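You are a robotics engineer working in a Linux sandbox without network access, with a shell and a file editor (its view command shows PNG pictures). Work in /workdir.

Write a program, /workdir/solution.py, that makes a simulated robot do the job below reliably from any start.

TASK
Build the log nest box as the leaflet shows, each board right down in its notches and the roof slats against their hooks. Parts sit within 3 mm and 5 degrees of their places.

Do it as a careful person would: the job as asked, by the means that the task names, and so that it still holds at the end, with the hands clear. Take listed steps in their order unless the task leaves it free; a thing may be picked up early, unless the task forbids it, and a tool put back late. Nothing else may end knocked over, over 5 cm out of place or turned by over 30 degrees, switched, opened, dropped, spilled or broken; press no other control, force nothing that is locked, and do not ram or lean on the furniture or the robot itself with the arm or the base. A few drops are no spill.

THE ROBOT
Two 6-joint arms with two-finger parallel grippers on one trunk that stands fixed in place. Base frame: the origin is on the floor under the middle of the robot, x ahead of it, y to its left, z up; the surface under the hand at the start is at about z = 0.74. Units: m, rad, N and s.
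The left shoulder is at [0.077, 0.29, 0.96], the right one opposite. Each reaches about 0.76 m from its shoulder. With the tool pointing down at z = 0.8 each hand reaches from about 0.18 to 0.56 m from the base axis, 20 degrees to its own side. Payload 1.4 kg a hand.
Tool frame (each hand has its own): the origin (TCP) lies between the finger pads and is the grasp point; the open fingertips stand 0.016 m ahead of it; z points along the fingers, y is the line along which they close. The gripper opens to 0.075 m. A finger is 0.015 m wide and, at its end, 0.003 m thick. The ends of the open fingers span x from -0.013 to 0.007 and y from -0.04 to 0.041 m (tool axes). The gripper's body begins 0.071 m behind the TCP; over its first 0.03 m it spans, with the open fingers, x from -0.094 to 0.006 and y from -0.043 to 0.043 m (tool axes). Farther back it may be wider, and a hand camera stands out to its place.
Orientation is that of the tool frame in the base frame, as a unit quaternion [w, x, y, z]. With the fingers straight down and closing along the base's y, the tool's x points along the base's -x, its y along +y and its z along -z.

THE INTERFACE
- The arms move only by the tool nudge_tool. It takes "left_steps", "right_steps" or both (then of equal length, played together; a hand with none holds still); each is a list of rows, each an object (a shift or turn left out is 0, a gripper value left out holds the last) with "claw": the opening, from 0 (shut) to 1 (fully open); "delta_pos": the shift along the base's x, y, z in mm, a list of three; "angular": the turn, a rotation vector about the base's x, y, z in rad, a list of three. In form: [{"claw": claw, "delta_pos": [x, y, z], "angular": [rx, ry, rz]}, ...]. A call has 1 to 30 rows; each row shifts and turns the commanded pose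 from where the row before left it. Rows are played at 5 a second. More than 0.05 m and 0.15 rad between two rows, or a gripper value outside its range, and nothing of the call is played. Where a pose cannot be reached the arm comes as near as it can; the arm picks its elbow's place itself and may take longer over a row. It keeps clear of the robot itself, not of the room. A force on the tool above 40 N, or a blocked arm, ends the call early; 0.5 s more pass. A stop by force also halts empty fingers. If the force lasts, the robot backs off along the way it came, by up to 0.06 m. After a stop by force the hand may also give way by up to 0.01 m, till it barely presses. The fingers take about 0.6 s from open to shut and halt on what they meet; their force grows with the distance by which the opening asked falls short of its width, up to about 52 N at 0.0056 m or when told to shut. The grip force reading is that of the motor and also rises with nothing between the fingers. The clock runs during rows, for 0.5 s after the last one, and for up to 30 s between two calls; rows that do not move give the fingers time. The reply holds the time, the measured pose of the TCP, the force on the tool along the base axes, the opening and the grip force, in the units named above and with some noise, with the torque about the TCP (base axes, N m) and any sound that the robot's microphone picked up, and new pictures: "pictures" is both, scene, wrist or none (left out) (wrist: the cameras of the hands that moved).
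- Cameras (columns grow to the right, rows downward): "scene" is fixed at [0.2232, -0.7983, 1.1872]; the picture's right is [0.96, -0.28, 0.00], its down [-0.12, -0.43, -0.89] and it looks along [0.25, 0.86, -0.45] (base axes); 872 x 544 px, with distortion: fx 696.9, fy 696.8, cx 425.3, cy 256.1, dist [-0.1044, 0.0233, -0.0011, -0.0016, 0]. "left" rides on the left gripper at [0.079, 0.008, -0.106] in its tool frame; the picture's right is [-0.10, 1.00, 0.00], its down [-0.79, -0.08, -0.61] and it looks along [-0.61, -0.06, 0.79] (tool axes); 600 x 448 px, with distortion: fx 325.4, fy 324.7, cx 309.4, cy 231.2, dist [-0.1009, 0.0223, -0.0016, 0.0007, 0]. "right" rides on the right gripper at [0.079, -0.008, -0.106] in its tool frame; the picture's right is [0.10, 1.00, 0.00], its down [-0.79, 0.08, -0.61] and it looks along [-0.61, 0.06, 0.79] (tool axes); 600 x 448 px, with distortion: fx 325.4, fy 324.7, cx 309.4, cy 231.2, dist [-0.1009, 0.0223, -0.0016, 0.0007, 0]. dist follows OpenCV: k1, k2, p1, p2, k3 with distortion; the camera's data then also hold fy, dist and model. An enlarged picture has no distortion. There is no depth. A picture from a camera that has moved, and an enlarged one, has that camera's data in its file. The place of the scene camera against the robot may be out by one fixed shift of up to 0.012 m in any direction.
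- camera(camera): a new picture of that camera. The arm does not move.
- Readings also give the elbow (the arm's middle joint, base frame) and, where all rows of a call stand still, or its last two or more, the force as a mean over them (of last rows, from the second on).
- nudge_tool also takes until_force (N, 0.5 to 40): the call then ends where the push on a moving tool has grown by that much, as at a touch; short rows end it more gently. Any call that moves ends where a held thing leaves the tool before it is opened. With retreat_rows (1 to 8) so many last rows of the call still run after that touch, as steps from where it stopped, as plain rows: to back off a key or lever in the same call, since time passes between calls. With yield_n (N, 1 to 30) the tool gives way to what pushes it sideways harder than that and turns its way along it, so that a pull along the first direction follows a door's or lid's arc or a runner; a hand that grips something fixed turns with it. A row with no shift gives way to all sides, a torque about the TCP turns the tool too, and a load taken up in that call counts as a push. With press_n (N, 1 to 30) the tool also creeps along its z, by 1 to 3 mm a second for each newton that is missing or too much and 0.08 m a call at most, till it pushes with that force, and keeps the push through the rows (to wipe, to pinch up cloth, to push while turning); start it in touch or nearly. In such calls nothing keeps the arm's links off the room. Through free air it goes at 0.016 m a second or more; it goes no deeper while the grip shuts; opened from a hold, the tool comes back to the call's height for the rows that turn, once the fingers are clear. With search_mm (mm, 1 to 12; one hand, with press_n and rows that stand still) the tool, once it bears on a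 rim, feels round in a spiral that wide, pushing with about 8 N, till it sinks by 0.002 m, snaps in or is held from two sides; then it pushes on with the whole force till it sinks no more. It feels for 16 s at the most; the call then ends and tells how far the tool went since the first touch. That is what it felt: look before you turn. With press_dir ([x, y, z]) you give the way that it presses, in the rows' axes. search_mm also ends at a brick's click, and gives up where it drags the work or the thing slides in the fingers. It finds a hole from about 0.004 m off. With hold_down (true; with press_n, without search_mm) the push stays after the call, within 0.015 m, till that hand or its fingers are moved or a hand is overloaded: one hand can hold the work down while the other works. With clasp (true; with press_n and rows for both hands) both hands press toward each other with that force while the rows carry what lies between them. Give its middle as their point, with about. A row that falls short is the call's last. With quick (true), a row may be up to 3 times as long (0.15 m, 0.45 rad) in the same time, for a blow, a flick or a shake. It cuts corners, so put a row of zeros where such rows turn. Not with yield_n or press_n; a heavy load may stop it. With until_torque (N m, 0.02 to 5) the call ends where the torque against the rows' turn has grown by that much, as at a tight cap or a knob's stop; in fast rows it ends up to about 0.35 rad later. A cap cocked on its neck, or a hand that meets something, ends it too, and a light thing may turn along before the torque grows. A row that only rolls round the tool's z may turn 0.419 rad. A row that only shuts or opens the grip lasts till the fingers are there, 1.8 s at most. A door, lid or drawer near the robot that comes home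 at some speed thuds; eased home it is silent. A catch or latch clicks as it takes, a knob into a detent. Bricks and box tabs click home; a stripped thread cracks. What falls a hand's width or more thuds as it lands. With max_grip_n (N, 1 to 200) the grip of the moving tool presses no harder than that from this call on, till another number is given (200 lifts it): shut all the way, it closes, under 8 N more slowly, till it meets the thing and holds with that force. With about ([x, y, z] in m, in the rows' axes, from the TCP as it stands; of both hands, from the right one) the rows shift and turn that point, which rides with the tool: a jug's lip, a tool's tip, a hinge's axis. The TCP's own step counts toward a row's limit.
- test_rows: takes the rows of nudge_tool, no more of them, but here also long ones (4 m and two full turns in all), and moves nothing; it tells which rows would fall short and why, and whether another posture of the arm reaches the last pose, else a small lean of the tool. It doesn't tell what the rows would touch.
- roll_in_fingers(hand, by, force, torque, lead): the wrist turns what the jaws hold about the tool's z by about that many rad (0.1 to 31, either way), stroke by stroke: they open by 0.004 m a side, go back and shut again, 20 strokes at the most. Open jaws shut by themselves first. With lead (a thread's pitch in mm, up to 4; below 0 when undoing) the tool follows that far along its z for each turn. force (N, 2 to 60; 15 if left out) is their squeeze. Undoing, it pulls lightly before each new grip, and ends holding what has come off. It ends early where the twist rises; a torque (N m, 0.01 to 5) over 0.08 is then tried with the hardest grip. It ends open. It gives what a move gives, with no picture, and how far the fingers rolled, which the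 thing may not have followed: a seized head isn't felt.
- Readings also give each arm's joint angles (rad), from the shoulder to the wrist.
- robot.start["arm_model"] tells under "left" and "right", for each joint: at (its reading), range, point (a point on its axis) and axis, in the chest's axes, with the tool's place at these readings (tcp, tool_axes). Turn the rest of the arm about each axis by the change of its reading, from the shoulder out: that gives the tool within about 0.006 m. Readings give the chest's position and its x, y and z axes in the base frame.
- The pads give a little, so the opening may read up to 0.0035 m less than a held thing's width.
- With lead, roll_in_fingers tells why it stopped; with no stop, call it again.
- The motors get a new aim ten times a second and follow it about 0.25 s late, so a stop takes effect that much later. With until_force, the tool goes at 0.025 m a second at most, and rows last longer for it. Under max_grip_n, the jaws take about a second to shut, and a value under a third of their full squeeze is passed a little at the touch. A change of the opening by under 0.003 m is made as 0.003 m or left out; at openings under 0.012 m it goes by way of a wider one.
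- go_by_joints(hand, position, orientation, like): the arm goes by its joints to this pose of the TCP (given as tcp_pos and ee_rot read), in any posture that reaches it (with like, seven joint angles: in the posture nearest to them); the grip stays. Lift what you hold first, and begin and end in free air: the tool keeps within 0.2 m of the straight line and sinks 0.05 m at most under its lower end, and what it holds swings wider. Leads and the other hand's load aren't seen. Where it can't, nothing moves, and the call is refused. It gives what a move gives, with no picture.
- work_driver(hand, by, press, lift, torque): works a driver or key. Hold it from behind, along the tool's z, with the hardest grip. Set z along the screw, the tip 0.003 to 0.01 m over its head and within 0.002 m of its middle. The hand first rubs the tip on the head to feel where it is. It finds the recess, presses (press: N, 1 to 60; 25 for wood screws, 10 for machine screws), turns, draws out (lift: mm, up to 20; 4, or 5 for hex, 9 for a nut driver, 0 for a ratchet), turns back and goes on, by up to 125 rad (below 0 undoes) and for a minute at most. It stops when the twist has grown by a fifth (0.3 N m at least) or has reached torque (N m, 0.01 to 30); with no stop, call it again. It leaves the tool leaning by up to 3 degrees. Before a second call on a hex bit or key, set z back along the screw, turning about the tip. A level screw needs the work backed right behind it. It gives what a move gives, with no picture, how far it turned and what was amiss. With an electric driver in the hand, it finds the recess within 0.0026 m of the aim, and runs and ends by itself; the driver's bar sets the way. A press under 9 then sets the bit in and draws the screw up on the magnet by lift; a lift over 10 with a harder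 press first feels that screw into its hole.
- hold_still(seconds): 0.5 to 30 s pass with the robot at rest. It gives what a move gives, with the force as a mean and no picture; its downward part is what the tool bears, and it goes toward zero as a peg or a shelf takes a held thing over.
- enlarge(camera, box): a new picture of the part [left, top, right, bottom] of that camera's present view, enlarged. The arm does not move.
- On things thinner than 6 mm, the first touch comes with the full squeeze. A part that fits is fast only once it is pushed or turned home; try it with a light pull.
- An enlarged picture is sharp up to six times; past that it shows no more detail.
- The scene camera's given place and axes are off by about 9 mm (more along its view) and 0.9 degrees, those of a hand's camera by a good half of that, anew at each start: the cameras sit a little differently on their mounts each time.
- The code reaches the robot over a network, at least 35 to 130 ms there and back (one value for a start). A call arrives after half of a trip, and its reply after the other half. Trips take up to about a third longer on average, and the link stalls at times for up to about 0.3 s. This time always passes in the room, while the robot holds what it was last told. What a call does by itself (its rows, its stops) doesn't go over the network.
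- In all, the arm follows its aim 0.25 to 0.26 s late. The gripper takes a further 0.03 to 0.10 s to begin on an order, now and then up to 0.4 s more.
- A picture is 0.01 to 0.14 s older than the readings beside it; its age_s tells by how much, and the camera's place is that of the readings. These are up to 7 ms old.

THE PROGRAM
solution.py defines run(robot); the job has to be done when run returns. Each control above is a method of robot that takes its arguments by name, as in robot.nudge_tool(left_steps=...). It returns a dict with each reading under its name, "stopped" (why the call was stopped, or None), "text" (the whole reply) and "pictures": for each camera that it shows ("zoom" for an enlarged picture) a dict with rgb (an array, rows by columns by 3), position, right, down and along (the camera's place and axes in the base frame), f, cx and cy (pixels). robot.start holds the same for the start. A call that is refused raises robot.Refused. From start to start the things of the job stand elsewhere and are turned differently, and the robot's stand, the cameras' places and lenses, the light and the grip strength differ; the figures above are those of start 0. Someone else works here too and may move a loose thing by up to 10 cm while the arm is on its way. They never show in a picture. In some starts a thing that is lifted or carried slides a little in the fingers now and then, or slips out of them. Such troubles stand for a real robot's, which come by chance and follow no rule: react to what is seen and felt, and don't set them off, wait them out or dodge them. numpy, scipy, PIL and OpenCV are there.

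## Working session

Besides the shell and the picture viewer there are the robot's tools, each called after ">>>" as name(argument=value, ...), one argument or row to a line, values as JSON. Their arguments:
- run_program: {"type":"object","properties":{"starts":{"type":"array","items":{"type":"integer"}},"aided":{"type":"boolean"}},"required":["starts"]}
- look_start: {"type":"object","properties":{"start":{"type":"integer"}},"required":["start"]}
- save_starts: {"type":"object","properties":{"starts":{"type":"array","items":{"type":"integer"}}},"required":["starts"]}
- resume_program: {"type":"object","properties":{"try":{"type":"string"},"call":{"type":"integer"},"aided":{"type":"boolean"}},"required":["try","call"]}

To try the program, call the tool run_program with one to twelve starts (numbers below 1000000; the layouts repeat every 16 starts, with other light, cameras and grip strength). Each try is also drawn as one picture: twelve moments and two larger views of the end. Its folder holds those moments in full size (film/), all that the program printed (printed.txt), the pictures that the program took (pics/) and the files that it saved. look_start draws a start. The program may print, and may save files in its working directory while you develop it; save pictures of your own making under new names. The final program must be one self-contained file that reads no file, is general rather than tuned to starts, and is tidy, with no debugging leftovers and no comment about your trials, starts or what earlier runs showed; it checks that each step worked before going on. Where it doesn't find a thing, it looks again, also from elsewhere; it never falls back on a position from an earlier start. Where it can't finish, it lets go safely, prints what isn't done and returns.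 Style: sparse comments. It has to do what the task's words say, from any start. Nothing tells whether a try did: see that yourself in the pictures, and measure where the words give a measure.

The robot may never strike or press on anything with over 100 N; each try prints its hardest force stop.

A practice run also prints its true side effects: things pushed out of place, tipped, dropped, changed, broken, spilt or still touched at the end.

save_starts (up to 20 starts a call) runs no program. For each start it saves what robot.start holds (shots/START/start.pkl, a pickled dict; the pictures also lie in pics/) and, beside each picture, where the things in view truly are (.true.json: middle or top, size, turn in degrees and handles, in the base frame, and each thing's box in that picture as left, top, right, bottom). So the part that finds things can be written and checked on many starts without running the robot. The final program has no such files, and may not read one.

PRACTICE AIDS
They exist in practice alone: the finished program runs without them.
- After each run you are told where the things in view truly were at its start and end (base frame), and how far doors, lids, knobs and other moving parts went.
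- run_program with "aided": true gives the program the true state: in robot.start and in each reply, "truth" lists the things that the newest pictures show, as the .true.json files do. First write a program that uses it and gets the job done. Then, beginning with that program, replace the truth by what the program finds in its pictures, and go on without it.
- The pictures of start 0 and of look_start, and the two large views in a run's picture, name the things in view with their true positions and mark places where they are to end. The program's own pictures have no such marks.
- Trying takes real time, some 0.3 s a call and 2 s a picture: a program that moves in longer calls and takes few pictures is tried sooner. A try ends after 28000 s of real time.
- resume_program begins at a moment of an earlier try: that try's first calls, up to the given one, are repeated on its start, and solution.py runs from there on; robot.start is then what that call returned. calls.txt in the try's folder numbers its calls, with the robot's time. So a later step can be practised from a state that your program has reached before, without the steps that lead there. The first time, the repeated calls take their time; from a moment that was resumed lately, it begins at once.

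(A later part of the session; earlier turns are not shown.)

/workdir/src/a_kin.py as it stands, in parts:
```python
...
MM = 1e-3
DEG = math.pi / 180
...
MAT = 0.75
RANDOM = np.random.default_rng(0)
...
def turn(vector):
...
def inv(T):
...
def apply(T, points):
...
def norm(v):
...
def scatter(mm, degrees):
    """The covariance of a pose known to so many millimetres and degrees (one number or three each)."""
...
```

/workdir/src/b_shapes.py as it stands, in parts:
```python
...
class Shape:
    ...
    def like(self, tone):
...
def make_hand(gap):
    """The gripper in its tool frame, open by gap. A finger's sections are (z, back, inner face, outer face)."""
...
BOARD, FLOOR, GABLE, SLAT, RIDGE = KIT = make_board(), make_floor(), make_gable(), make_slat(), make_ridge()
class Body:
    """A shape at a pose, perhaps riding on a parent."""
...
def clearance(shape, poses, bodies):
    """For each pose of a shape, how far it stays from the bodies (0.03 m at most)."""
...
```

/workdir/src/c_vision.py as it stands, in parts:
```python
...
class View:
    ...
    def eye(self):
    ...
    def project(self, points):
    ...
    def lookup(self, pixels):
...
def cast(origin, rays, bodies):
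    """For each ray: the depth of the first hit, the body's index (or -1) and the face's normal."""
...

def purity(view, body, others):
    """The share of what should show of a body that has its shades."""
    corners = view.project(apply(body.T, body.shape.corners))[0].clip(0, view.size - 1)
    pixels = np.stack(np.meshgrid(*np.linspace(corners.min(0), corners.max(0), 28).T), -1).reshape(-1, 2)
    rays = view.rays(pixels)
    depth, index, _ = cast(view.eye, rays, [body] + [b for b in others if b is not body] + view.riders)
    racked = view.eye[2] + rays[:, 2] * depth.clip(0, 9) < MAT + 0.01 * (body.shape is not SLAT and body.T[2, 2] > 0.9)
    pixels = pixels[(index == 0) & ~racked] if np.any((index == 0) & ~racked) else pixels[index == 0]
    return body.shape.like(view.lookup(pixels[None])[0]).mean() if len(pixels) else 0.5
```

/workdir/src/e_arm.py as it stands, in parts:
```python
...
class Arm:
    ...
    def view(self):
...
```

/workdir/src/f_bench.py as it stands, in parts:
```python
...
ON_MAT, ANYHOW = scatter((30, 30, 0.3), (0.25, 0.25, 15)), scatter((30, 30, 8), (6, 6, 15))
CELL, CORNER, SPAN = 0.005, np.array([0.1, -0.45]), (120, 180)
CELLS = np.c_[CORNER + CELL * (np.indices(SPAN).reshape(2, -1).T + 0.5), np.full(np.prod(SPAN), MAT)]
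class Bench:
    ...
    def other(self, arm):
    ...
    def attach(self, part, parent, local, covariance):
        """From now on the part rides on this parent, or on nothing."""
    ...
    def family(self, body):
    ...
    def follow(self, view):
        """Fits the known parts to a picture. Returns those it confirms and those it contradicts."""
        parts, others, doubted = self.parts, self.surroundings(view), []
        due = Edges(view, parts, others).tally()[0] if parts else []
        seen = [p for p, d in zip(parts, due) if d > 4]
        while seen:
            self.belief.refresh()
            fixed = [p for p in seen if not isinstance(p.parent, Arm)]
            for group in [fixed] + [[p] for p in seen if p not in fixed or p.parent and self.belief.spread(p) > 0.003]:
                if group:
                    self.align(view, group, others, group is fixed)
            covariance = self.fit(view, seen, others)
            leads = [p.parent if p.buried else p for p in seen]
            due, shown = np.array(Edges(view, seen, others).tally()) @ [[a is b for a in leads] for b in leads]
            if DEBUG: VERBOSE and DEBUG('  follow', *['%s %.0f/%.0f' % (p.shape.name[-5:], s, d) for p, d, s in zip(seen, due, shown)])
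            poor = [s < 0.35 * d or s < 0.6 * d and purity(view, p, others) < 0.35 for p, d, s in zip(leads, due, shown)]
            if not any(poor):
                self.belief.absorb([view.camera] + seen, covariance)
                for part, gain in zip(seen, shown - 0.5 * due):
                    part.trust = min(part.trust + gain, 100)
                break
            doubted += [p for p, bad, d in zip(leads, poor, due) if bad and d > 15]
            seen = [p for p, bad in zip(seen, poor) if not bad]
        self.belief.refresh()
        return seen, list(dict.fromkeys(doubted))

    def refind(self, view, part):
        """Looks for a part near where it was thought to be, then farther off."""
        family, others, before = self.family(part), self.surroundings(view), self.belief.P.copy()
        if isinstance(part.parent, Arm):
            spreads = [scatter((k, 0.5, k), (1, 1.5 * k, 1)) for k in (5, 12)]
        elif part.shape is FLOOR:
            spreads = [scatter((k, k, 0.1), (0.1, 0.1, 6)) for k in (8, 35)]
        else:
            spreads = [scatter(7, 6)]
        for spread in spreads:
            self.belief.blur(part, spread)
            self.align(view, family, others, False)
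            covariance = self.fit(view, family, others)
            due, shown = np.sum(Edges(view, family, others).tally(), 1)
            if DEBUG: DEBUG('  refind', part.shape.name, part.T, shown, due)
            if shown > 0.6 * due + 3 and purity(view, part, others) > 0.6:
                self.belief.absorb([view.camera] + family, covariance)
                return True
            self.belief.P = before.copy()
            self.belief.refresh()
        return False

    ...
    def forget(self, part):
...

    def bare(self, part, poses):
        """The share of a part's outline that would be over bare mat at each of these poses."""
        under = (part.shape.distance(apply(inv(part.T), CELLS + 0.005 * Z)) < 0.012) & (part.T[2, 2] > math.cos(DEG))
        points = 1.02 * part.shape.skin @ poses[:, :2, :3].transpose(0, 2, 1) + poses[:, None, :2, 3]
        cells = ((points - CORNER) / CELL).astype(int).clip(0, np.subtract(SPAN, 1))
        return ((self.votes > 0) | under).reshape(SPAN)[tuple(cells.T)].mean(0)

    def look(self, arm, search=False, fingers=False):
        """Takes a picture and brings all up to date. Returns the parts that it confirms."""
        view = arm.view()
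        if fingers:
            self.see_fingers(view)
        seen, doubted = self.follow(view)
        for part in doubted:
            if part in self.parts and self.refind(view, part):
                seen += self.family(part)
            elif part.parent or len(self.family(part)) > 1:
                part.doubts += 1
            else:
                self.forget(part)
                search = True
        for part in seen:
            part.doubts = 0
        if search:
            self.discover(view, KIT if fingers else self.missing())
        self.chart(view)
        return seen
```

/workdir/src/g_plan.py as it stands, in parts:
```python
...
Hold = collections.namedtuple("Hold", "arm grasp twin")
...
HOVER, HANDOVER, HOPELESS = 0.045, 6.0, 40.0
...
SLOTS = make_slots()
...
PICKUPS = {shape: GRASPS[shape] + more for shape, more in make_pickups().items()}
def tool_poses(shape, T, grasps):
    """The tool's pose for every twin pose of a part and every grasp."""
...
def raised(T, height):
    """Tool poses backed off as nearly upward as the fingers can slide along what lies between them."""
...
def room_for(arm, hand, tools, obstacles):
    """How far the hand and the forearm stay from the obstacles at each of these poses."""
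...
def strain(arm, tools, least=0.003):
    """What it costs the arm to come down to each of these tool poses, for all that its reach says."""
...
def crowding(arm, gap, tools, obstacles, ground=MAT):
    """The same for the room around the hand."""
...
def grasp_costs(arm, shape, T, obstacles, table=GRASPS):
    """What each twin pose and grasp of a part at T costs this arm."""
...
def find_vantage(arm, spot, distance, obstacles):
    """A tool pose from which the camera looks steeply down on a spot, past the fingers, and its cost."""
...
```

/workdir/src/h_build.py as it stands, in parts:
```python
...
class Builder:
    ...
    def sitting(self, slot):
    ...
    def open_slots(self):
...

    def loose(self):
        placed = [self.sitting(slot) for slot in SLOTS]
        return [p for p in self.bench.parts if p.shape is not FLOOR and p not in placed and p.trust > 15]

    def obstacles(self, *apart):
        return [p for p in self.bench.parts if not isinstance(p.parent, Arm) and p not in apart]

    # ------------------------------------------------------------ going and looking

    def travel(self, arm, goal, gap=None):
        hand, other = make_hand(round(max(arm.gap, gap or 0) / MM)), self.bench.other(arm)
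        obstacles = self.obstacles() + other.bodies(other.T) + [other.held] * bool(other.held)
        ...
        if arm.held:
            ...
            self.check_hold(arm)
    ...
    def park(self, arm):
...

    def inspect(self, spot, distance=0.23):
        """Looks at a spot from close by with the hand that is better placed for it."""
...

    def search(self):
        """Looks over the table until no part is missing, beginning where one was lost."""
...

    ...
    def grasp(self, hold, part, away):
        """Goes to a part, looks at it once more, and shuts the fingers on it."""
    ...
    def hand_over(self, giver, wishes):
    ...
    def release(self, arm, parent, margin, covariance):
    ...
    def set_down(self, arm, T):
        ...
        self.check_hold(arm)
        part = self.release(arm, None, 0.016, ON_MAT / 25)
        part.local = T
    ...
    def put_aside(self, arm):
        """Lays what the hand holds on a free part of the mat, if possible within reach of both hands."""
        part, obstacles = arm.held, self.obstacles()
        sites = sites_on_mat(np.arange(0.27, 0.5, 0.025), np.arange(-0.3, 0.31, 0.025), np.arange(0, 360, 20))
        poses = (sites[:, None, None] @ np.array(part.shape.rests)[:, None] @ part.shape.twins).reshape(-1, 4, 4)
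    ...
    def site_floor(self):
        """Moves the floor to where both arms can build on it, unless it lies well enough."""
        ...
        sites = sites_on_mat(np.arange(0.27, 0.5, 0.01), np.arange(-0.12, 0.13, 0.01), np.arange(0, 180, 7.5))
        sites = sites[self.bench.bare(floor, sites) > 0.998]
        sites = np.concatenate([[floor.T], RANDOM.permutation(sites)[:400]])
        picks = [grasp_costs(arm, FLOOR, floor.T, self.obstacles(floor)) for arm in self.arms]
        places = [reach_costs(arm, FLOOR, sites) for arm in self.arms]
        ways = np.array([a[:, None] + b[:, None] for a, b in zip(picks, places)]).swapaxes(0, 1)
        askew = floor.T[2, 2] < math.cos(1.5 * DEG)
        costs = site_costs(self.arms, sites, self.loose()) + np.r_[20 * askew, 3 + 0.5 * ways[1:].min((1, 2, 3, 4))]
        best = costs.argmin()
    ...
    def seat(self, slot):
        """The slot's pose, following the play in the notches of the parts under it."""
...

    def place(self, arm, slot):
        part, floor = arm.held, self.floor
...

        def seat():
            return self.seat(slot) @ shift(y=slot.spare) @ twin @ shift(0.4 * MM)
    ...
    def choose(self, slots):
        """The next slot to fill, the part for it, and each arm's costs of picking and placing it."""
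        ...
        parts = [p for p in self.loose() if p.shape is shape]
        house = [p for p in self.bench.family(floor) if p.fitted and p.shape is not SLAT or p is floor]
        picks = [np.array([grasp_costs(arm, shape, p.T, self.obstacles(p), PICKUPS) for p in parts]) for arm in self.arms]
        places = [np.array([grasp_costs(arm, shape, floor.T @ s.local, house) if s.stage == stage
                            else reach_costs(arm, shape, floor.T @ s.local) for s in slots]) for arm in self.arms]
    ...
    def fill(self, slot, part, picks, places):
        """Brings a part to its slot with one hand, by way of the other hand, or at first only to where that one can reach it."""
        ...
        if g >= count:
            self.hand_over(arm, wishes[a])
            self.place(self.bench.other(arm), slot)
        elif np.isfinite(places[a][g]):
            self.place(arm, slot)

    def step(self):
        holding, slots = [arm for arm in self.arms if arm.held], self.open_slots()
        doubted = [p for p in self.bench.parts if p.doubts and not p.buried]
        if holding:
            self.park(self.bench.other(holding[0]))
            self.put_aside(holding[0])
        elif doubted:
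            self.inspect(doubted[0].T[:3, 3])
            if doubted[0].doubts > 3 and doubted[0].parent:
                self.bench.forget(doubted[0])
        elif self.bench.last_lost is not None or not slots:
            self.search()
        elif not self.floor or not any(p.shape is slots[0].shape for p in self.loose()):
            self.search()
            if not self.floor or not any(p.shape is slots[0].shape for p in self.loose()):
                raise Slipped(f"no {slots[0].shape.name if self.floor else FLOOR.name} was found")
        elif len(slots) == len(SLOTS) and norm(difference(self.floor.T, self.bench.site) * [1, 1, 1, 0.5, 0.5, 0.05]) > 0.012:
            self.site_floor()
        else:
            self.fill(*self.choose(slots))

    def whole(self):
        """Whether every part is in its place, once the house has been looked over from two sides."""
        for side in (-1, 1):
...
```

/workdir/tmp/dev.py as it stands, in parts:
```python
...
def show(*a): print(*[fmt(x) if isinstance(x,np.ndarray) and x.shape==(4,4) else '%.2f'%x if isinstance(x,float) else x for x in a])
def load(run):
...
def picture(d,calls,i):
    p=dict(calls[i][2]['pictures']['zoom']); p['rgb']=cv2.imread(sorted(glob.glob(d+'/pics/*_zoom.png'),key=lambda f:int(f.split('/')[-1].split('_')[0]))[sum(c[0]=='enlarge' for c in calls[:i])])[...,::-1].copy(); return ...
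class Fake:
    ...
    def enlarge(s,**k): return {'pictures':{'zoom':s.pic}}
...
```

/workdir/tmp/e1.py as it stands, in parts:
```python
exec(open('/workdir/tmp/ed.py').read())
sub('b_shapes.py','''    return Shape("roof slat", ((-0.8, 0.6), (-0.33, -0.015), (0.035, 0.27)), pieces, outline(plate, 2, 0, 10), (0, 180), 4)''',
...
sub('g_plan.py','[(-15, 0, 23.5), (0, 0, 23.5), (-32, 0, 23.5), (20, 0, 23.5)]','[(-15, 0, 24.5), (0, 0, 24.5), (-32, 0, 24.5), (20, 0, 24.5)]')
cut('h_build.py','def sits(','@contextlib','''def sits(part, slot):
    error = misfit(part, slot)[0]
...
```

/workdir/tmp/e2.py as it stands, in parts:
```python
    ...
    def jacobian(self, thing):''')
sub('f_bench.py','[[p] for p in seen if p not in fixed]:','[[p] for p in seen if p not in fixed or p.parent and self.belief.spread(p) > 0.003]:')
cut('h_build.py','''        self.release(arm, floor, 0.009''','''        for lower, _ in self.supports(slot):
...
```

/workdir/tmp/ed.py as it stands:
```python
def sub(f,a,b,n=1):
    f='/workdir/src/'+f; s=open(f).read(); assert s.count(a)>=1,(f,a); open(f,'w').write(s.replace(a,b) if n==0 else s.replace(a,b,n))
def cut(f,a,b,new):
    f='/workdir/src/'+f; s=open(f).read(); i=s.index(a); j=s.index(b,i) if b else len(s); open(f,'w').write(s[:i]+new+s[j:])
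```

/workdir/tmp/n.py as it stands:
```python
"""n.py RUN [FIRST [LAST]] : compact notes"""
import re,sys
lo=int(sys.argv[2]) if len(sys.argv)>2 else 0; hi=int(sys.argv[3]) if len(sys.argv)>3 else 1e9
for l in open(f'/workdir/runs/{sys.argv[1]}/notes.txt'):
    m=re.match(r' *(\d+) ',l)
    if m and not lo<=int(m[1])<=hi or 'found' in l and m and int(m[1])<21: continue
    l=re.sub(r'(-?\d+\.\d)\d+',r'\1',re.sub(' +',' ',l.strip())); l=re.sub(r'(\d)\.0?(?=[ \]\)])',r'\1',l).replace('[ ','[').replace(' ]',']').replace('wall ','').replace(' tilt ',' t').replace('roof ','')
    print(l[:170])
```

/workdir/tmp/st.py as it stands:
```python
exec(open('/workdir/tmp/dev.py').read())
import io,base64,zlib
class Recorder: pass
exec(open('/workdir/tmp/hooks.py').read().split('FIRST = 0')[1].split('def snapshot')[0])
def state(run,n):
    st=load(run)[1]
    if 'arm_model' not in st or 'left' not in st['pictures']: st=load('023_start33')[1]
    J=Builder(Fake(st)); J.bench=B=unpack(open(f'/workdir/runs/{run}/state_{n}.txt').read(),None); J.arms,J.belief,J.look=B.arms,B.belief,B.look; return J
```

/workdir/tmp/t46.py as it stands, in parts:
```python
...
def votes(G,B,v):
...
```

```bash
cd /workdir && cat > tmp/t50.py <<'EOF'
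exec(open('/workdir/tmp/st.py').read())
J=state('023_start33',299); r=[p for p in J.bench.parts if p.shape is RIDGE][0]
for arm in J.arms:
    b=grasp_costs(arm,RIDGE,r.T,[],PICKUPS); T=tool_poses(RIDGE,r.T,PICKUPS[RIDGE])[np.isfinite(b)]; hand=make_hand(28)
    print(T[0].round(2)[:3,:3].tolist())
    for h in (0,HOVER):
        print(arm.side,h,'hand',(clearance(hand,raised(T,h),J.obstacles(r))/MM).round().astype(int)[:20],'all',(room_for(arm,hand,raised(T,h),J.obstacles(r))/MM).round().astype(int)[:20])
    for st in (3,4,5,6):
        obs=[J.floor]+[J.sitting(s) for s in SLOTS if s.stage<=st]
        print(st,grasp_costs(arm,RIDGE,r.T,obs,PICKUPS).min())
EOF
python tmp/t50.py
```

```text
[[-0.04, -0.87, 0.49], [-1.0, 0.04, -0.02], [-0.0, -0.49, -0.87]]
left 0 hand [ 0  0 -1  6 -4 -4  0  1  0 -1 -5 -4 -1 -1  3  2 -2 -2  1  8] all [ -2   0  -1   6 -14  -8   0   1   0  -1 -13  -4  -1  -1   3   2 -10  -5   1   8]
left 0.045 hand [-3 -4 -3 -1 -4 -4  0 -2 -2 -2 -4 -4 -3 -4 -2 -1 -4  1  0 -4] all [ -3  -4  -3  -1 -11  -8   0  -2 -14  -2 -12 -15  -3  -4  -2  -1 -14   1   0  -4]
3 1.7299447693618535
4 2.317844442398413
5 2.429519812363644
6 2.903068869117806
[[0.04, -0.87, 0.49], [-0.99, 0.04, 0.15], [-0.15, -0.49, -0.86]]
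right 0 hand [-1 -4 -4 -1  0 -3 -4  2 -4 -4 -2 -2  6 -2 -1 -5  4 -3  3 -3] all [ -9 -14 -17 -16 -16 -16 -12   2 -15 -14  -2  -2   6  -2  -1 -18   4  -3   3 -11]
right 0.045 hand [-3 -4 -3 -2 -2 -5 -1 -3 -4 -2 -4 -4 -2 -3 -4 -5 -2 -3  1 -1] all [-14 -16  -3  -2  -2  -5  -1  -3  -6  -2  -4  -4  -2  -3  -4  -5  -2  -3   1 -13]
3 1.5274214878971755
4 1.6164891437851039
5 2.3371541503762376
6 inf
```

```bash
cd /workdir && cat > tmp/sq.py <<'EOF'
import re,sys,glob,numpy as np
B=[];A=[];P=[]
for f in sorted(glob.glob(f'/workdir/runs/{sys.argv[1]}*/notes.txt')):
    if 'start35' in f and sys.argv[1]=='023': continue
    sq=None;n=0;kind=''
    for l in open(f):
        v=lambda:np.array(re.search(r'\[([^\]]*)\]',l)[1].split(),float)
        if 'choose' in l: kind=l.split()[-3]
        if 'entry' in l: n=0
        if 'down [' in l: n+=1
        if 'square' in l: sq=v()
        if 'placed' in l:
            P.append((kind,n))
            if sq is not None: B.append(sq[:2]);A.append(v()[:2])
            sq=None
B,A=np.array(B),np.array(A); u=B/np.linalg.norm(B,axis=1,keepdims=True)
print(len(B),'of',len(P),'before',np.linalg.norm(B,axis=1).mean().round(2),'after along',(A*u).sum(1).mean().round(2),(A*u).sum(1).std().round(2))
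for k in ('board','gable','slat','ridge'): print(k,np.bincount([n for a,n in P if a==k]))
EOF
python tmp/sq.py 023; python tmp/n.py 023_start38 150 224 | cut -c1-110 | grep -v "take\|gap"| tail -32
```

```text
51 of 111 before 1.22 after along 0.09 0.58
board [ 0 61  8  1]
gable [ 0 12  2]
slat [ 0 22  1]
ridge [0 0 1 2 1]
160 entry True True off [0 1.8 24.8]
162 down [0.7 -0.2 0.4] [-0.1 -0.1 -0.1] play [-0 -0.2]
162 square [1.1 -0.4 -0]
166 placed [-0.7 0.6 0.7] [-0 -0 0] 0 (467.5 9.4 749.9 | 90.2 t0)
166 choose board 3 1.3
176 entry True True off [-1 0.6 26.9]
178 down [-1.2 0.4 1] [-0.1 3.1 0.2] play [0 -0]
180 down [0.7 -0.3 -0.8] [-0.3 0.7 -0.3] play [-0.1 -0.1]
180 square [0.9 -0.4 -0]
184 placed [-0.7 -0.2 0.7] [-0 0.5 0.1] 0 (467.5 8.8 749.9 | 90.2 t0)
184 choose board 3 0.0
194 entry True True off [-1.3 -0.9 26.8]
196 down [0 0.3 11.4] [0.1 0.6 0.1] play [-0.3 0]
198 down [-0.2 0.1 11.7] [0.4 0.7 0] play [-0.3 -0]
200 down [-0 -0 12.1] [0.7 0.9 0] play [-0.5 0]
202 down [0.2 -0.2 12.8] [1.1 1 -0] play [-0.5 0]
204 down [0.2 -0.7 12.9] [0.6 1.1 -0.1] play [-0.5 0.1]
206 down [-0.2 -0.6 13.3] [0.8 1.1 0] play [-0.5 0.1]
208 down [0.6 -0.2 13.7] [0.4 1.2 -0.3] play [-0.5 0.2]
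210 down [-0.5 0.4 13.8] [0 1.1 0] play [-0.5 0.1]
212 down [-0 0.4 14.2] [0.3 1.1 0.2] play [-0.5 0]
214 down [0.6 0.6 13.9] [-0.2 1.3 0.2] play [-0.6 -0.1]
216 down [-2.4 -0.1 13.7] [0.3 1.3 0.2] play [-0.6 -0.2]
217 TROUBLE the board would not go down
224 set down (417.3 -100.6 769.8 | -0 t0) (420 -100 769.8 | -0 t0)
224 choose board 3 0.5
```

```bash
cd /workdir && python tmp/n.py 023_start38 184 194 | cut -c1-150; cat > solution.py <<'EOF'
def run(robot):
    for side in ("left", "right"):
        r = robot.enlarge(camera=side, box=[0, 0, 600, 448])
    r = robot.camera(camera="scene")
    print(robot.start.get("left_tcp_pos"), robot.start.get("right_tcp_pos"))
    print([(t["centre"] if "centre" in t else t) for t in r["truth"] if "board" in t["name"]])
EOF
```

```text
184 placed [-0.7 -0.2 0.7] [-0 0.5 0.1] 0 (467.5 8.8 749.9 | 90.2 t0)
184 choose board 3 0.0
186 take left board (387.6 302.6 769.9 | -7.4 t0.1) tool (371.4 304.7 782.9 | 172.6 t10) moved [-0 -0 0]
189 gap 11.3 [0.5 0.4 -0.5] [-0.1 0 -0.1]
194 entry True True off [-1.3 -0.9 26.8]
```

>>> resume_program(
  try="023_start38",
  call=197,
  aided=true,
)

```text
start 38: the program ran to its end; ended at 319 s after 3 calls; force stops 0; side effects: nest wall30 is still touched; picture: runs/024_start38/film.png
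truly, at the start (base frame, m): nest box floor middle [0.46, -0.041, 0.767], turned -48.0 degrees; notched wall board middle [0.356, 0.166, 0.77], turned -7.0 degrees; notched wall board middle [0.527, 0.144, 0.77], turned -7.0 degrees; notched wall board middle [0.362, 0.211, 0.77], turned -7.0 degrees; notched wall board middle [0.533, 0.189, 0.77], turned -7.0 degrees; notched wall board middle [0.368, 0.256, 0.77], turned -7.0 degrees; notched wall board middle [0.538, 0.233, 0.77], turned -7.0 degrees; notched wall board middle [0.374, 0.3, 0.77], turned -7.0 degrees; notched wall board middle [0.544, 0.278, 0.77], turned -7.0 degrees; notched wall board middle [0.38, 0.345, 0.77], turned -7.0 degrees; notched wall board middle [0.55, 0.323, 0.77], turned -7.0 degrees; entrance gable middle [0.29, -0.349, 0.781], turned -7.0 degrees; plain gable middle [0.457, -0.371, 0.781], turned -7.0 degrees; green roof slat middle [0.311, -0.181, 0.757], turned -97.0 degrees; green roof slat middle [0.48, -0.203, 0.757], turned -97.0 degrees; green roof slat middle [0.301, -0.26, 0.757], turned -97.0 degrees
truly, at the end (base frame, m): nest box floor middle [0.453, 0.007, 0.767], turned -90.0 degrees; notched wall board middle [0.453, 0.058, 0.785], turned 0.0 degrees; notched wall board middle [0.453, -0.046, 0.785], turned 0.0 degrees; notched wall board middle [0.505, 0.006, 0.805], turned -90.0 degrees; notched wall board middle [0.401, 0.006, 0.805], turned -90.0 degrees; notched wall board middle [0.452, 0.058, 0.825], turned 0.0 degrees; notched wall board middle [0.453, -0.046, 0.825], turned 0.0 degrees; notched wall board middle [0.401, 0.004, 0.855], turned -90.0 degrees; notched wall board middle [0.504, 0.006, 0.845], turned -90.0 degrees; notched wall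 board middle [0.38, 0.345, 0.77], turned -7.0 degrees; notched wall board middle [0.55, 0.323, 0.77], turned -7.0 degrees; entrance gable middle [0.29, -0.349, 0.781], turned -7.0 degrees; plain gable middle [0.457, -0.371, 0.781], turned -7.0 degrees; green roof slat middle [0.311, -0.181, 0.757], turned -97.0 degrees; green roof slat middle [0.48, -0.203, 0.757], turned -97.0 degrees; green roof slat middle [0.301, -0.26, 0.757], turned -97.0 degrees
[0.4019, 0.0188, 0.8654] [0.2057, -0.5023, 0.9675]
[[0.453, 0.058, 0.785], [0.453, -0.046, 0.785], [0.505, 0.006, 0.805], [0.401, 0.006, 0.805], [0.452, 0.058, 0.825], [0.453, -0.046, 0.825], [0.401, 0.004, 0.855], [0.504, 0.006, 0.845], [0.38, 0.345, 0.77], [0.55, 0.323, 0.77]]
```

```bash
cd /workdir && ls runs/024_start38/pics; python - <<'EOF'
import cv2,glob,pickle,numpy as np
f=sorted(glob.glob('/workdir/runs/024_start38/pics/*zoom.png'))[0]
cv2.imwrite('/workdir/tmp/a.png',cv2.resize(cv2.imread(f),None,fx=1.8,fy=1.8,interpolation=cv2.INTER_CUBIC))
s,c=pickle.load(open('/workdir/runs/023_start38/log.pkl','rb'))
for i in range(190,217):
    if c[i][0]=='nudge_tool':
        r=c[i][2]; d=np.cumsum([x['delta_pos'] for x in c[i][1]['left_steps']],0)
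        print(i+1,np.round(np.array(r['left_tcp_pos'])*1000,1),r['left_force'],'cmd',d[-1].round(1),'top',d[:,2].max().round(1))
EOF
```

```text
230_zoom.json
230_zoom.png
231_zoom.json
231_zoom.png
232_scene.json
232_scene.png
191 [402.5  23.4 901.8] [-4.8, 4.9, -1.7] cmd [  46.5 -283.    77.9] top 78.6
193 [401.   20.5 882. ] [-1.1, -0.1, -0.3] cmd [ -1.4  -2.7 -20.2] top -10.1
195 [403.2  19.7 865.3] [3.4, -3.1, 10.9] cmd [  0.7  -1.1 -34.4] top -5.3
197 [401.9  19.  865.5] [3.1, -3.4, 11.7] cmd [-1.6  0.  -1.3] top 26.7
199 [401.5  17.9 865.3] [4.5, -2.8, 10.2] cmd [-1.3 -1.  -0.5] top 28.0
201 [401.9  18.  865.4] [3.7, -3.4, 10.5] cmd [-1.  -1.3 -0.9] top 28.2
203 [401.5  17.7 864.7] [3.7, -3.2, 11.3] cmd [-0.7  1.8 -0.6] top 29.2
205 [400.4  16.4 864.5] [0.5, 0.1, 10.1] cmd [ 1.1  2.4 -0.5] top 29.5
207 [402.4  16.6 864. ] [0.0, -1.5, 13.7] cmd [ 2.2 -2.1 -0.8] top 29.6
209 [403.3  17.4 863.9] [0.4, -1.2, 11.5] cmd [ 2.5  0.4 -0.9] top 30.0
211 [403.3  15.2 863.7] [3.1, -3.0, 10.2] cmd [ 1.7 -1.5 -0.5] top 30.4
213 [404.7  14.9 863.4] [0.8, -2.2, 12.2] cmd [ 1.5 -1.  -0.2] top 31.1
215 [404.   18.  863.1] [2.3, -0.6, 11.6] cmd [-1.5  2.5 -0.3] top 30.9
217 [404.4  17.3 885.4] [0.2, -0.4, -1.4] cmd [ 0.6 -1.8 52.2] top 52.2
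```

View /workdir/tmp/a.png

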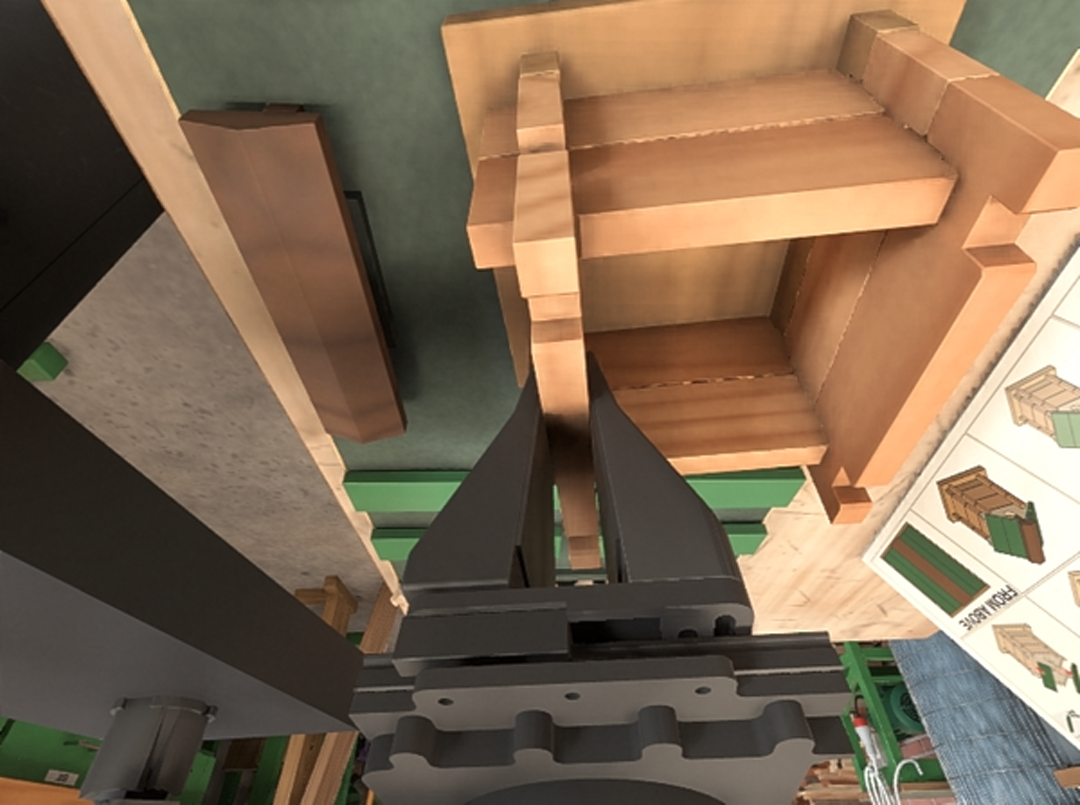

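```bash
cd /workdir && cat > tmp/e4.py <<'EOF'
exec(open('/workdir/tmp/ed.py').read())
cut('c_vision.py','def purity(',None,'''def purity(view, bodies, others):
    """The share of what should show of some bodies that has their shades."""
    corners = view.project(np.vstack([apply(b.T, b.shape.corners) for b in bodies]))[0].clip(0, view.size - 1)
    pixels = np.stack(np.meshgrid(*np.linspace(corners.min(0), corners.max(0), 28).T), -1).reshape(-1, 2)
    rays, tones = view.rays(pixels), view.lookup(pixels[None])[0]
    depth, index, _ = cast(view.eye, rays, bodies + [b for b in others if b not in bodies] + view.riders)
    low, alike, weight = view.eye[2] + rays[:, 2] * depth.clip(0, 9) < MAT + 0.01, 5e-6, 1e-5
    for k, body in enumerate(bodies):
        shown = (index == k) * np.where(low & (body.shape is not SLAT and body.T[2, 2] > 0.9), 0.01, 1)
        alike, weight = alike + shown @ body.shape.like(tones), weight + shown.sum()
    return alike / weight
''')
sub('f_bench.py','purity(view, p, others) < 0.35','purity(view, self.family(p), others) < 0.35')
sub('f_bench.py','purity(view, part, others) > 0.6','purity(view, family, others) > 0.5')
sub('f_bench.py','purity(view, body, others)','purity(view, [body], others)')
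cut('f_bench.py','    def bare(self','    def look(self, arm','''    def bare(self, part, poses):
        """The share of a part's outline that would be over bare mat at each of these poses."""
        away = part.shape.distance(apply(inv(part.T), CELLS + 0.005 * Z)).reshape(SPAN) + (part.T[2, 2] < math.cos(DEG))
        free = (self.votes.reshape(SPAN) > 0) | (away < 0.002)
        free |= (cv2.morphologyEx(free.astype(np.uint8), cv2.MORPH_CLOSE, np.ones((3, 3))) > 0) & (away < 0.012)
        points = np.kron([[1], [1.06]], part.shape.skin) @ poses[:, :2, :3].transpose(0, 2, 1) + poses[:, None, :2, 3]
        return free[tuple(((points - CORNER) / CELL).astype(int).clip(0, np.subtract(SPAN, 1)).T)].mean(0)

''')
sub('h_build.py','''        sites = sites[self.bench.bare(floor, sites) > 0.998]''','''        sites = np.concatenate([some[self.bench.bare(floor, some) > 0.999] for some in np.array_split(sites, 20)])''')
sub('h_build.py','askew = floor.T[2, 2] < math.cos(1.5 * DEG)','askew = floor.T[2, 2] < math.cos(1.3 * DEG)')
sub('h_build.py','20 * askew, 3 + 0.5','20 * askew, 4 + 0.5')
sub('h_build.py','self.release(arm, None, 0.016, ON_MAT / 25)','self.release(arm, None, 0.016, scatter((6, 6, 2), (1.5, 1.5, 3)))')
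cut('h_build.py','    def inspect(self','    def search(self','''    def inspect(self, spot):
        """Looks at a spot from close by with the hand that is better placed for it."""
        for distance in (0.23, 0.33):
            views = [find_vantage(arm, spot, distance, self.obstacles()) + (arm,) for arm in self.arms]
            _, tool, arm = min(views, key=lambda v: v[0] + 3 * bool(v[2].held))
            if DEBUG: DEBUG('inspect', spot / MM, arm.side, tool)
            if tool is not None:
                self.park(self.bench.other(arm))
                self.travel(arm, tool, None if arm.held else 0.075)
                self.look(arm, search=True)
                return

''')
sub('h_build.py','''    # ------------------------------------------------------------ going and looking
''','''    def walls(self):
        return [self.floor] + [p for p in self.bench.family(self.floor) if p.fitted and p.shape is not SLAT]

    def coming(self, shape, stages=9):
        """What will have been added to the house, within so many stages, before a part of this shape has its turn."""
        slots = list(itertools.takewhile(lambda s: s.shape is not shape, self.open_slots())) if self.floor else []
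        return [Body(s.shape, self.floor.T @ s.local) for s in slots if s.stage < slots[0].stage + stages and shape is not FLOOR]

    # ------------------------------------------------------------ going and looking
''')
sub('h_build.py','part, obstacles = arm.held, self.obstacles()\n','part, obstacles = arm.held, self.obstacles() + self.coming(arm.held.shape)\n')
cut('h_build.py','''    def place(self, arm, slot):''','''        def seat():''','''    def placing_costs(self, arm, slot):
        """For each twin pose of the held part."""
        tools = self.floor.T @ slot.local @ arm.held.shape.twins @ inv(arm.held.local)
        return strain(arm, tools, -0.003) + np.minimum(crowding(arm, arm.width + 0.009, tools, self.walls()), 10)

    def place(self, arm, slot):
        part, floor = arm.held, self.floor
        twin = part.shape.twins[self.placing_costs(arm, slot).argmin()]

''')
sub('h_build.py','''        house = [p for p in self.bench.family(floor) if p.fitted and p.shape is not SLAT or p is floor]
''','')
sub('h_build.py','floor.T @ s.local, house) if','floor.T @ s.local, self.walls()) if')
sub('h_build.py','''            self.hand_over(arm, wishes[a])
            self.place(self.bench.other(arm), slot)
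        elif np.isfinite(places[a][g]):
            self.place(arm, slot)
''','''            self.hand_over(arm, wishes[a])
            arm = self.bench.other(arm)
        self.deliver(arm, [slot] if g >= count or np.isfinite(places[a][g]) else [])

    def deliver(self, arm, slots):
        """Fits the held part into one of these slots if the hand can, else lays it down."""
        self.park(self.bench.other(arm))
        costs = [self.placing_costs(arm, s).min() if s.shape is arm.held.shape else np.inf for s in slots]
        if min(costs, default=np.inf) < 9:
            self.place(arm, slots[np.argmin(costs)])
        else:
            self.put_aside(arm)

    def rescue(self):
        """Moves a part that the growing house is about to put out of reach. Returns whether there was one."""
        for part in self.loose():
            coming = self.coming(part.shape, 2)
            if coming and norm(part.T[:2, 3] - self.floor.T[:2, 3]) < 0.24:
                now, later = ([grasp_costs(arm, part.shape, part.T, self.obstacles(part) + more, PICKUPS) for arm in self.arms]
                              for more in ([], coming))
                if np.isinf(np.min(later)) and np.isfinite(np.min(now)):
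                    if DEBUG: DEBUG('rescue', part.shape.name, np.min(now))
                    a, twin, g = np.unravel_index(np.argmin(now), np.shape(now))
                    self.take(Hold(self.arms[a], PICKUPS[part.shape][g], part.shape.twins[twin]), part)
                    self.put_aside(self.arms[a])
                    return True
        return False
''')
cut('h_build.py','''        doubted = [p for p in self.bench.parts if p.doubts''','''        elif self.bench.last_lost is not None or''','''        doubted = [p for p in self.obstacles() if p.doubts and not p.buried]
        if doubted:
            self.inspect(self.bench.family(doubted[0])[-1].T[:3, 3])
            if doubted[0].doubts > 3 and doubted[0].parent:
                self.bench.forget(doubted[0])
        elif holding:
            self.deliver(holding[0], [s for s in slots if s.stage == slots[0].stage and self.floor])
''')
sub('h_build.py','''        else:
            self.fill(*self.choose(slots))''','''        elif not self.rescue():
            self.fill(*self.choose(slots))''')
EOF
python tmp/e4.py; python build.py dev; cat > tmp/t51.py <<'EOF'
exec(open('/workdir/tmp/st.py').read())
DEBUG=show
for run,n in (('023_start35',38),('023_start33',20),('023_start38',20)):
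    J=state(run,n); J.take=lambda *a:0; J.set_down=lambda *a:0; t=time.time(); J.site_floor(); print(time.time()-t)
ns=sorted(int(f.split('_')[-1][:-4]) for f in glob.glob('/workdir/runs/023_start33/state_*'))
for n in ns[9:17]:
    J=state('023_start33',n)
    def take(hold,part): hold.arm.held=part; hold.arm.width=hold.grasp.width; J.bench.attach(part,hold.arm,inv(hold.grasp.tool),scatter(1,1))
    J.take=take; J.set_down=lambda a,T:show(a.side,T,J.bench.bare(a.held,T[None])); t=time.time(); print(n,J.open_slots()[0].stage,J.rescue(),round(time.time()-t,1))
EOF
OMP_NUM_THREADS=1 python tmp/t51.py
```

```text
1936 lines
sites 131 (401.1 13.3 749.9 | -91.6 tilt 0.1) 27.30 (401.1 13.3 749.9 | -91.6 tilt 0.1) 27.30
0.9544529914855957
sites 3 (441.6 -10.0 750.0 | -86.5 tilt 0.1) 33.92 (420.0 -10.0 750.0 | 90.0 tilt 0.0) 32.06
0.3507816791534424
sites 49 (471.0 -39.3 749.7 | 132.5 tilt 0.1) 42.18 (450.0 -30.0 750.0 | 82.5 tilt 0.0) 24.20
0.48688697814941406
169 4 False 0.7
184 4 False 0.7
199 5 False 0.7
214 5 False 0.7
rescue ridge 2.20
right (270.0 175.0 755.1 | -160.0 tilt 58.6) [0.32]
229 6 True 0.8
rescue ridge 2.77
left (270.0 75.0 755.1 | 40.0 tilt 58.6) [0.69]
244 6 True 1.0
rescue ridge 2.92
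left (320.0 100.0 755.1 | 20.0 tilt 58.6) [0.96]
264 7 True 1.0
rescue ridge 3.02
left (295.0 -200.0 755.1 | 100.0 tilt 58.6) [0.91]
280 7 True 1.0
```

```bash
cd /workdir && cat > tmp/e5.py <<'EOF'
exec(open('/workdir/tmp/ed.py').read())
cut('h_build.py','''        sites = np.concatenate([some[self.bench.bare''','''        picks = [grasp_costs(arm, FLOOR''','''        clutter = 1500 * (1 - np.concatenate([self.bench.bare(floor, some) for some in np.array_split(sites, 20)]))
        some = np.argsort(clutter + RANDOM.uniform(0, 3, len(sites)))[:400]
        some = some[clearance(FLOOR, sites[some], self.obstacles(floor)) > 0.008]
        sites = np.concatenate([[floor.T], sites[some]])
''')
sub('h_build.py','20 * askew, 4 + 0.5','20 * askew, 4 + clutter[some] + 0.5')
sub('h_build.py','self.coming(part.shape, 2)','self.coming(part.shape, 1)')
sub('h_build.py','if np.isinf(np.min(later)) and np.isfinite(np.min(now)):','if np.min(later) > max(np.min(now) + 0.5, 3.2):')
EOF
python tmp/e5.py; python build.py dev; OMP_NUM_THREADS=1 python tmp/t51.py | cut -c1-130 | head -14; cat > tmp/keep.sh <<'EOF'
# copies the pictures of runs to where they last
for d in /workdir/runs/$1*; do k=/workdir/keep/$(basename $d); mkdir -p $k; cp $d/pics/*_zoom.png $k/; done; du -sh /workdir/keep
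EOF
sed -i "s#glob.glob(d+'/pics/\*_zoom.png')#glob.glob(d+'/pics/*_zoom.png') or glob.glob(d.replace('runs','keep')+'/*_zoom.png')#" tmp/dev.py; df -h /workdir | tail -1
```

```text
1938 lines
sites 393 (401.1 13.3 749.9 | -91.6 tilt 0.1) 27.30 (401.1 13.3 749.9 | -91.6 tilt 0.1) 27.30
1.9132370948791504
sites 348 (441.6 -10.0 750.0 | -86.5 tilt 0.1) 33.92 (420.0 -10.0 750.0 | 90.0 tilt 0.0) 32.06
1.591052532196045
sites 388 (471.0 -39.3 749.7 | 132.5 tilt 0.1) 42.18 (450.0 -30.0 750.0 | 82.5 tilt 0.0) 24.20
1.689620018005371
169 4 False 0.7
184 4 False 0.7
199 5 False 0.7
214 5 False 0.7
229 6 False 0.3
244 6 False 0.3
rescue ridge 2.92
left (320.0 100.0 755.1 | 20.0 tilt 58.6) [0.96]
/dev/vda        252G  2.0G   80G   3% /
```

>>> run_program(
  starts=[33,34,35,38],
  aided=true,
)

```text
start 33: the program ran to its end; ended at 546 s after 375 calls; force stops 0; side effects: none; picture: runs/025_start33/film.png
truly, at the start (base frame, m): nest box floor middle [0.432, -0.012, 0.767], turned -87.0 degrees; notched wall board middle [0.302, 0.156, 0.77], turned 3.0 degrees; notched wall board middle [0.587, 0.104, 0.752], turned 76.0 degrees; notched wall board middle [0.299, 0.201, 0.77], turned 3.0 degrees; notched wall board middle [0.471, 0.21, 0.77], turned 3.0 degrees; notched wall board middle [0.297, 0.246, 0.77], turned 3.0 degrees; notched wall board middle [0.469, 0.255, 0.77], turned 3.0 degrees; notched wall board middle [0.295, 0.291, 0.77], turned 3.0 degrees; notched wall board middle [0.466, 0.3, 0.77], turned 3.0 degrees; notched wall board middle [0.292, 0.336, 0.77], turned 3.0 degrees; notched wall board middle [0.464, 0.345, 0.77], turned 3.0 degrees; entrance gable middle [0.331, -0.363, 0.781], turned 3.0 degrees; plain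 gable middle [0.499, -0.354, 0.781], turned 3.0 degrees; green roof slat middle [0.321, -0.193, 0.757], turned -87.0 degrees; green roof slat middle [0.491, -0.184, 0.757], turned -87.0 degrees; green roof slat middle [0.325, -0.273, 0.757], turned -87.0 degrees
truly, at the end (base frame, m): nest box floor middle [0.404, -0.017, 0.767], turned -91.0 degrees; notched wall board middle [0.405, 0.035, 0.785], turned -1.0 degrees; notched wall board middle [0.404, -0.068, 0.785], turned -1.0 degrees; notched wall board middle [0.353, -0.016, 0.805], turned -91.0 degrees; notched wall board middle [0.457, -0.017, 0.805], turned -91.0 degrees; notched wall board middle [0.405, 0.036, 0.825], turned 0.0 degrees; notched wall board middle [0.404, -0.068, 0.825], turned 0.0 degrees; notched wall board middle [0.406, 0.036, 0.864], turned -1.0 degrees; notched wall board middle [0.457, -0.017, 0.845], turned -91.0 degrees; notched wall board middle [0.353, -0.016, 0.845], turned -91.0 degrees; notched wall board middle [0.405, -0.068, 0.864], turned -1.0 degrees; entrance gable middle [0.353, -0.016, 0.896], turned 90.0 degrees; plain gable middle [0.458, -0.017, 0.896], turned 89.0 degrees; green roof slat middle [0.404, 0.042, 0.895], turned 89.0 degrees; green roof slat middle [0.405, -0.075, 0.895], turned -91.0 degrees; green roof slat middle [0.404, -0.044, 0.917], turned -91.0 degrees
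the roof slat does not sit right
The nest box is built.
calls 375, real 1255 s, in calls 1160 s

start 34: the program ran to its end; ended at 570 s after 352 calls; force stops 0; side effects: none; picture: runs/025_start34/film.png
truly, at the start (base frame, m): nest box floor middle [0.418, -0.092, 0.767], turned -169.0 degrees; notched wall board middle [0.311, 0.106, 0.77], turned -8.0 degrees; notched wall board middle [0.482, 0.081, 0.77], turned -8.0 degrees; notched wall board middle [0.318, 0.15, 0.77], turned -8.0 degrees; notched wall board middle [0.488, 0.125, 0.77], turned -8.0 degrees; notched wall board middle [0.324, 0.195, 0.77], turned -8.0 degrees; notched wall board middle [0.495, 0.17, 0.77], turned -8.0 degrees; notched wall board middle [0.331, 0.239, 0.77], turned -8.0 degrees; notched wall board middle [0.501, 0.214, 0.77], turned -8.0 degrees; notched wall board middle [0.338, 0.284, 0.77], turned -8.0 degrees; notched wall board middle [0.508, 0.259, 0.77], turned -8.0 degrees; entrance gable middle [0.238, -0.409, 0.781], turned -8.0 degrees; plain gable middle [0.404, -0.433, 0.781], turned -8.0 degrees; green roof slat middle [0.268, -0.216, 0.757], turned -92.0 degrees; green roof slat middle [0.43, -0.265, 0.757], turned -98.0 degrees; green roof slat middle [0.25, -0.32, 0.757], turned -98.0 degrees
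truly, at the end (base frame, m): nest box floor middle [0.413, -0.068, 0.767], turned -83.0 degrees; notched wall board middle [0.42, -0.119, 0.825], turned 7.0 degrees; notched wall board middle [0.42, -0.119, 0.785], turned 7.0 degrees; notched wall board middle [0.419, -0.119, 0.864], turned -173.0 degrees; notched wall board middle [0.407, -0.016, 0.785], turned 7.0 degrees; notched wall board middle [0.361, -0.074, 0.805], turned -83.0 degrees; notched wall board middle [0.464, -0.061, 0.805], turned -83.0 degrees; notched wall board middle [0.406, -0.016, 0.825], turned 7.0 degrees; notched wall board middle [0.361, -0.074, 0.845], turned -83.0 degrees; notched wall board middle [0.406, -0.015, 0.864], turned 7.0 degrees; notched wall board middle [0.464, -0.061, 0.845], turned -83.0 degrees; entrance gable middle [0.464, -0.06, 0.896], turned -83.0 degrees; plain gable middle [0.361, -0.073, 0.896], turned 97.0 degrees; green roof slat middle [0.414, -0.094, 0.917], turned -83.0 degrees; green roof slat middle [0.407, -0.009, 0.895], turned -83.0 degrees; green roof slat middle [0.421, -0.124, 0.895], turned -83.0 degrees
The nest box is built.
calls 352, real 1232 s, in calls 1116 s

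start 35: the program ran to its end; ended at 664 s after 442 calls; force stops 0; side effects: none; picture: runs/025_start35/film.png
truly, at the start (base frame, m): nest box floor middle [0.39, 0.011, 0.767], turned -92.0 degrees; notched wall board middle [0.257, 0.133, 0.77], turned 2.0 degrees; notched wall board middle [0.541, 0.08, 0.746], turned -85.0 degrees; notched wall board middle [0.255, 0.178, 0.77], turned 2.0 degrees; notched wall board middle [0.427, 0.183, 0.77], turned 2.0 degrees; notched wall board middle [0.254, 0.223, 0.77], turned 2.0 degrees; notched wall board middle [0.426, 0.228, 0.77], turned 2.0 degrees; notched wall board middle [0.253, 0.268, 0.77], turned 2.0 degrees; notched wall board middle [0.425, 0.273, 0.77], turned 2.0 degrees; notched wall board middle [0.252, 0.313, 0.77], turned 2.0 degrees; notched wall board middle [0.424, 0.318, 0.77], turned 2.0 degrees; entrance gable middle [0.273, -0.387, 0.781], turned 2.0 degrees; plain gable middle [0.441, -0.382, 0.781], turned 2.0 degrees; green roof slat middle [0.268, -0.217, 0.757], turned -88.0 degrees; green roof slat middle [0.438, -0.212, 0.757], turned -88.0 degrees; green roof slat middle [0.27, -0.297, 0.757], turned -88.0 degrees
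truly, at the end (base frame, m): nest box floor middle [0.39, 0.011, 0.767], turned -92.0 degrees; notched wall board middle [0.388, -0.041, 0.785], turned 178.0 degrees; notched wall board middle [0.392, 0.063, 0.785], turned 178.0 degrees; notched wall board middle [0.338, 0.013, 0.805], turned -92.0 degrees; notched wall board middle [0.442, 0.01, 0.805], turned -92.0 degrees; notched wall board middle [0.391, 0.063, 0.825], turned -2.0 degrees; notched wall board middle [0.388, -0.041, 0.825], turned -2.0 degrees; notched wall board middle [0.338, 0.013, 0.845], turned -92.0 degrees; notched wall board middle [0.442, 0.01, 0.845], turned -92.0 degrees; notched wall board middle [0.391, 0.064, 0.865], turned -2.0 degrees; notched wall board middle [0.389, -0.04, 0.865], turned -2.0 degrees; entrance gable middle [0.338, 0.014, 0.896], turned 88.0 degrees; plain gable middle [0.442, 0.011, 0.896], turned 89.0 degrees; green roof slat middle [0.434, -0.177, 0.757], turned -150.0 degrees; green roof slat middle [0.386, -0.046, 0.895], turned -92.0 degrees; green roof slat middle [0.27, -0.297, 0.757], turned -88.0 degrees
Not in place: 3 roof slat, 1 ridge
calls 442, real 1406 s, in calls 1288 s

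start 38: the program ran to its end; ended at 776 s after 479 calls; force stops 0; side effects: none; picture: runs/025_start38/film.png
truly, at the start (base frame, m): nest box floor middle [0.46, -0.041, 0.767], turned -48.0 degrees; notched wall board middle [0.356, 0.166, 0.77], turned -7.0 degrees; notched wall board middle [0.527, 0.144, 0.77], turned -7.0 degrees; notched wall board middle [0.362, 0.211, 0.77], turned -7.0 degrees; notched wall board middle [0.533, 0.189, 0.77], turned -7.0 degrees; notched wall board middle [0.368, 0.256, 0.77], turned -7.0 degrees; notched wall board middle [0.538, 0.233, 0.77], turned -7.0 degrees; notched wall board middle [0.374, 0.3, 0.77], turned -7.0 degrees; notched wall board middle [0.544, 0.278, 0.77], turned -7.0 degrees; notched wall board middle [0.38, 0.345, 0.77], turned -7.0 degrees; notched wall board middle [0.55, 0.323, 0.77], turned -7.0 degrees; entrance gable middle [0.29, -0.349, 0.781], turned -7.0 degrees; plain gable middle [0.457, -0.371, 0.781], turned -7.0 degrees; green roof slat middle [0.311, -0.181, 0.757], turned -97.0 degrees; green roof slat middle [0.48, -0.203, 0.757], turned -97.0 degrees; green roof slat middle [0.301, -0.26, 0.757], turned -97.0 degrees
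truly, at the end (base frame, m): nest box floor middle [0.435, 0.007, 0.767], turned -98.0 degrees; notched wall board middle [0.428, -0.045, 0.785], turned -8.0 degrees; notched wall board middle [0.442, 0.059, 0.785], turned -8.0 degrees; notched wall board middle [0.487, 0.0, 0.805], turned -98.0 degrees; notched wall board middle [0.383, 0.014, 0.805], turned -98.0 degrees; notched wall board middle [0.429, -0.044, 0.825], turned -7.0 degrees; notched wall board middle [0.442, 0.059, 0.825], turned -7.0 degrees; notched wall board middle [0.384, 0.014, 0.845], turned -98.0 degrees; notched wall board middle [0.487, 0.001, 0.845], turned -98.0 degrees; notched wall board middle [0.443, 0.059, 0.864], turned -7.0 degrees; notched wall board middle [0.429, -0.044, 0.864], turned -7.0 degrees; entrance gable middle [0.488, 0.001, 0.896], turned 83.0 degrees; plain gable middle [0.384, 0.014, 0.896], turned 83.0 degrees; green roof slat middle [0.445, 0.065, 0.895], turned -97.0 degrees; green roof slat middle [0.43, -0.051, 0.895], turned -97.0 degrees; green roof slat middle [0.441, 0.034, 0.917], turned -97.0 degrees
the ridge or the house is not where it should be
the ridge or the house is not where it should be
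the ridge would not go down
The nest box is built.
calls 479, real 1930 s, in calls 1781 s
```

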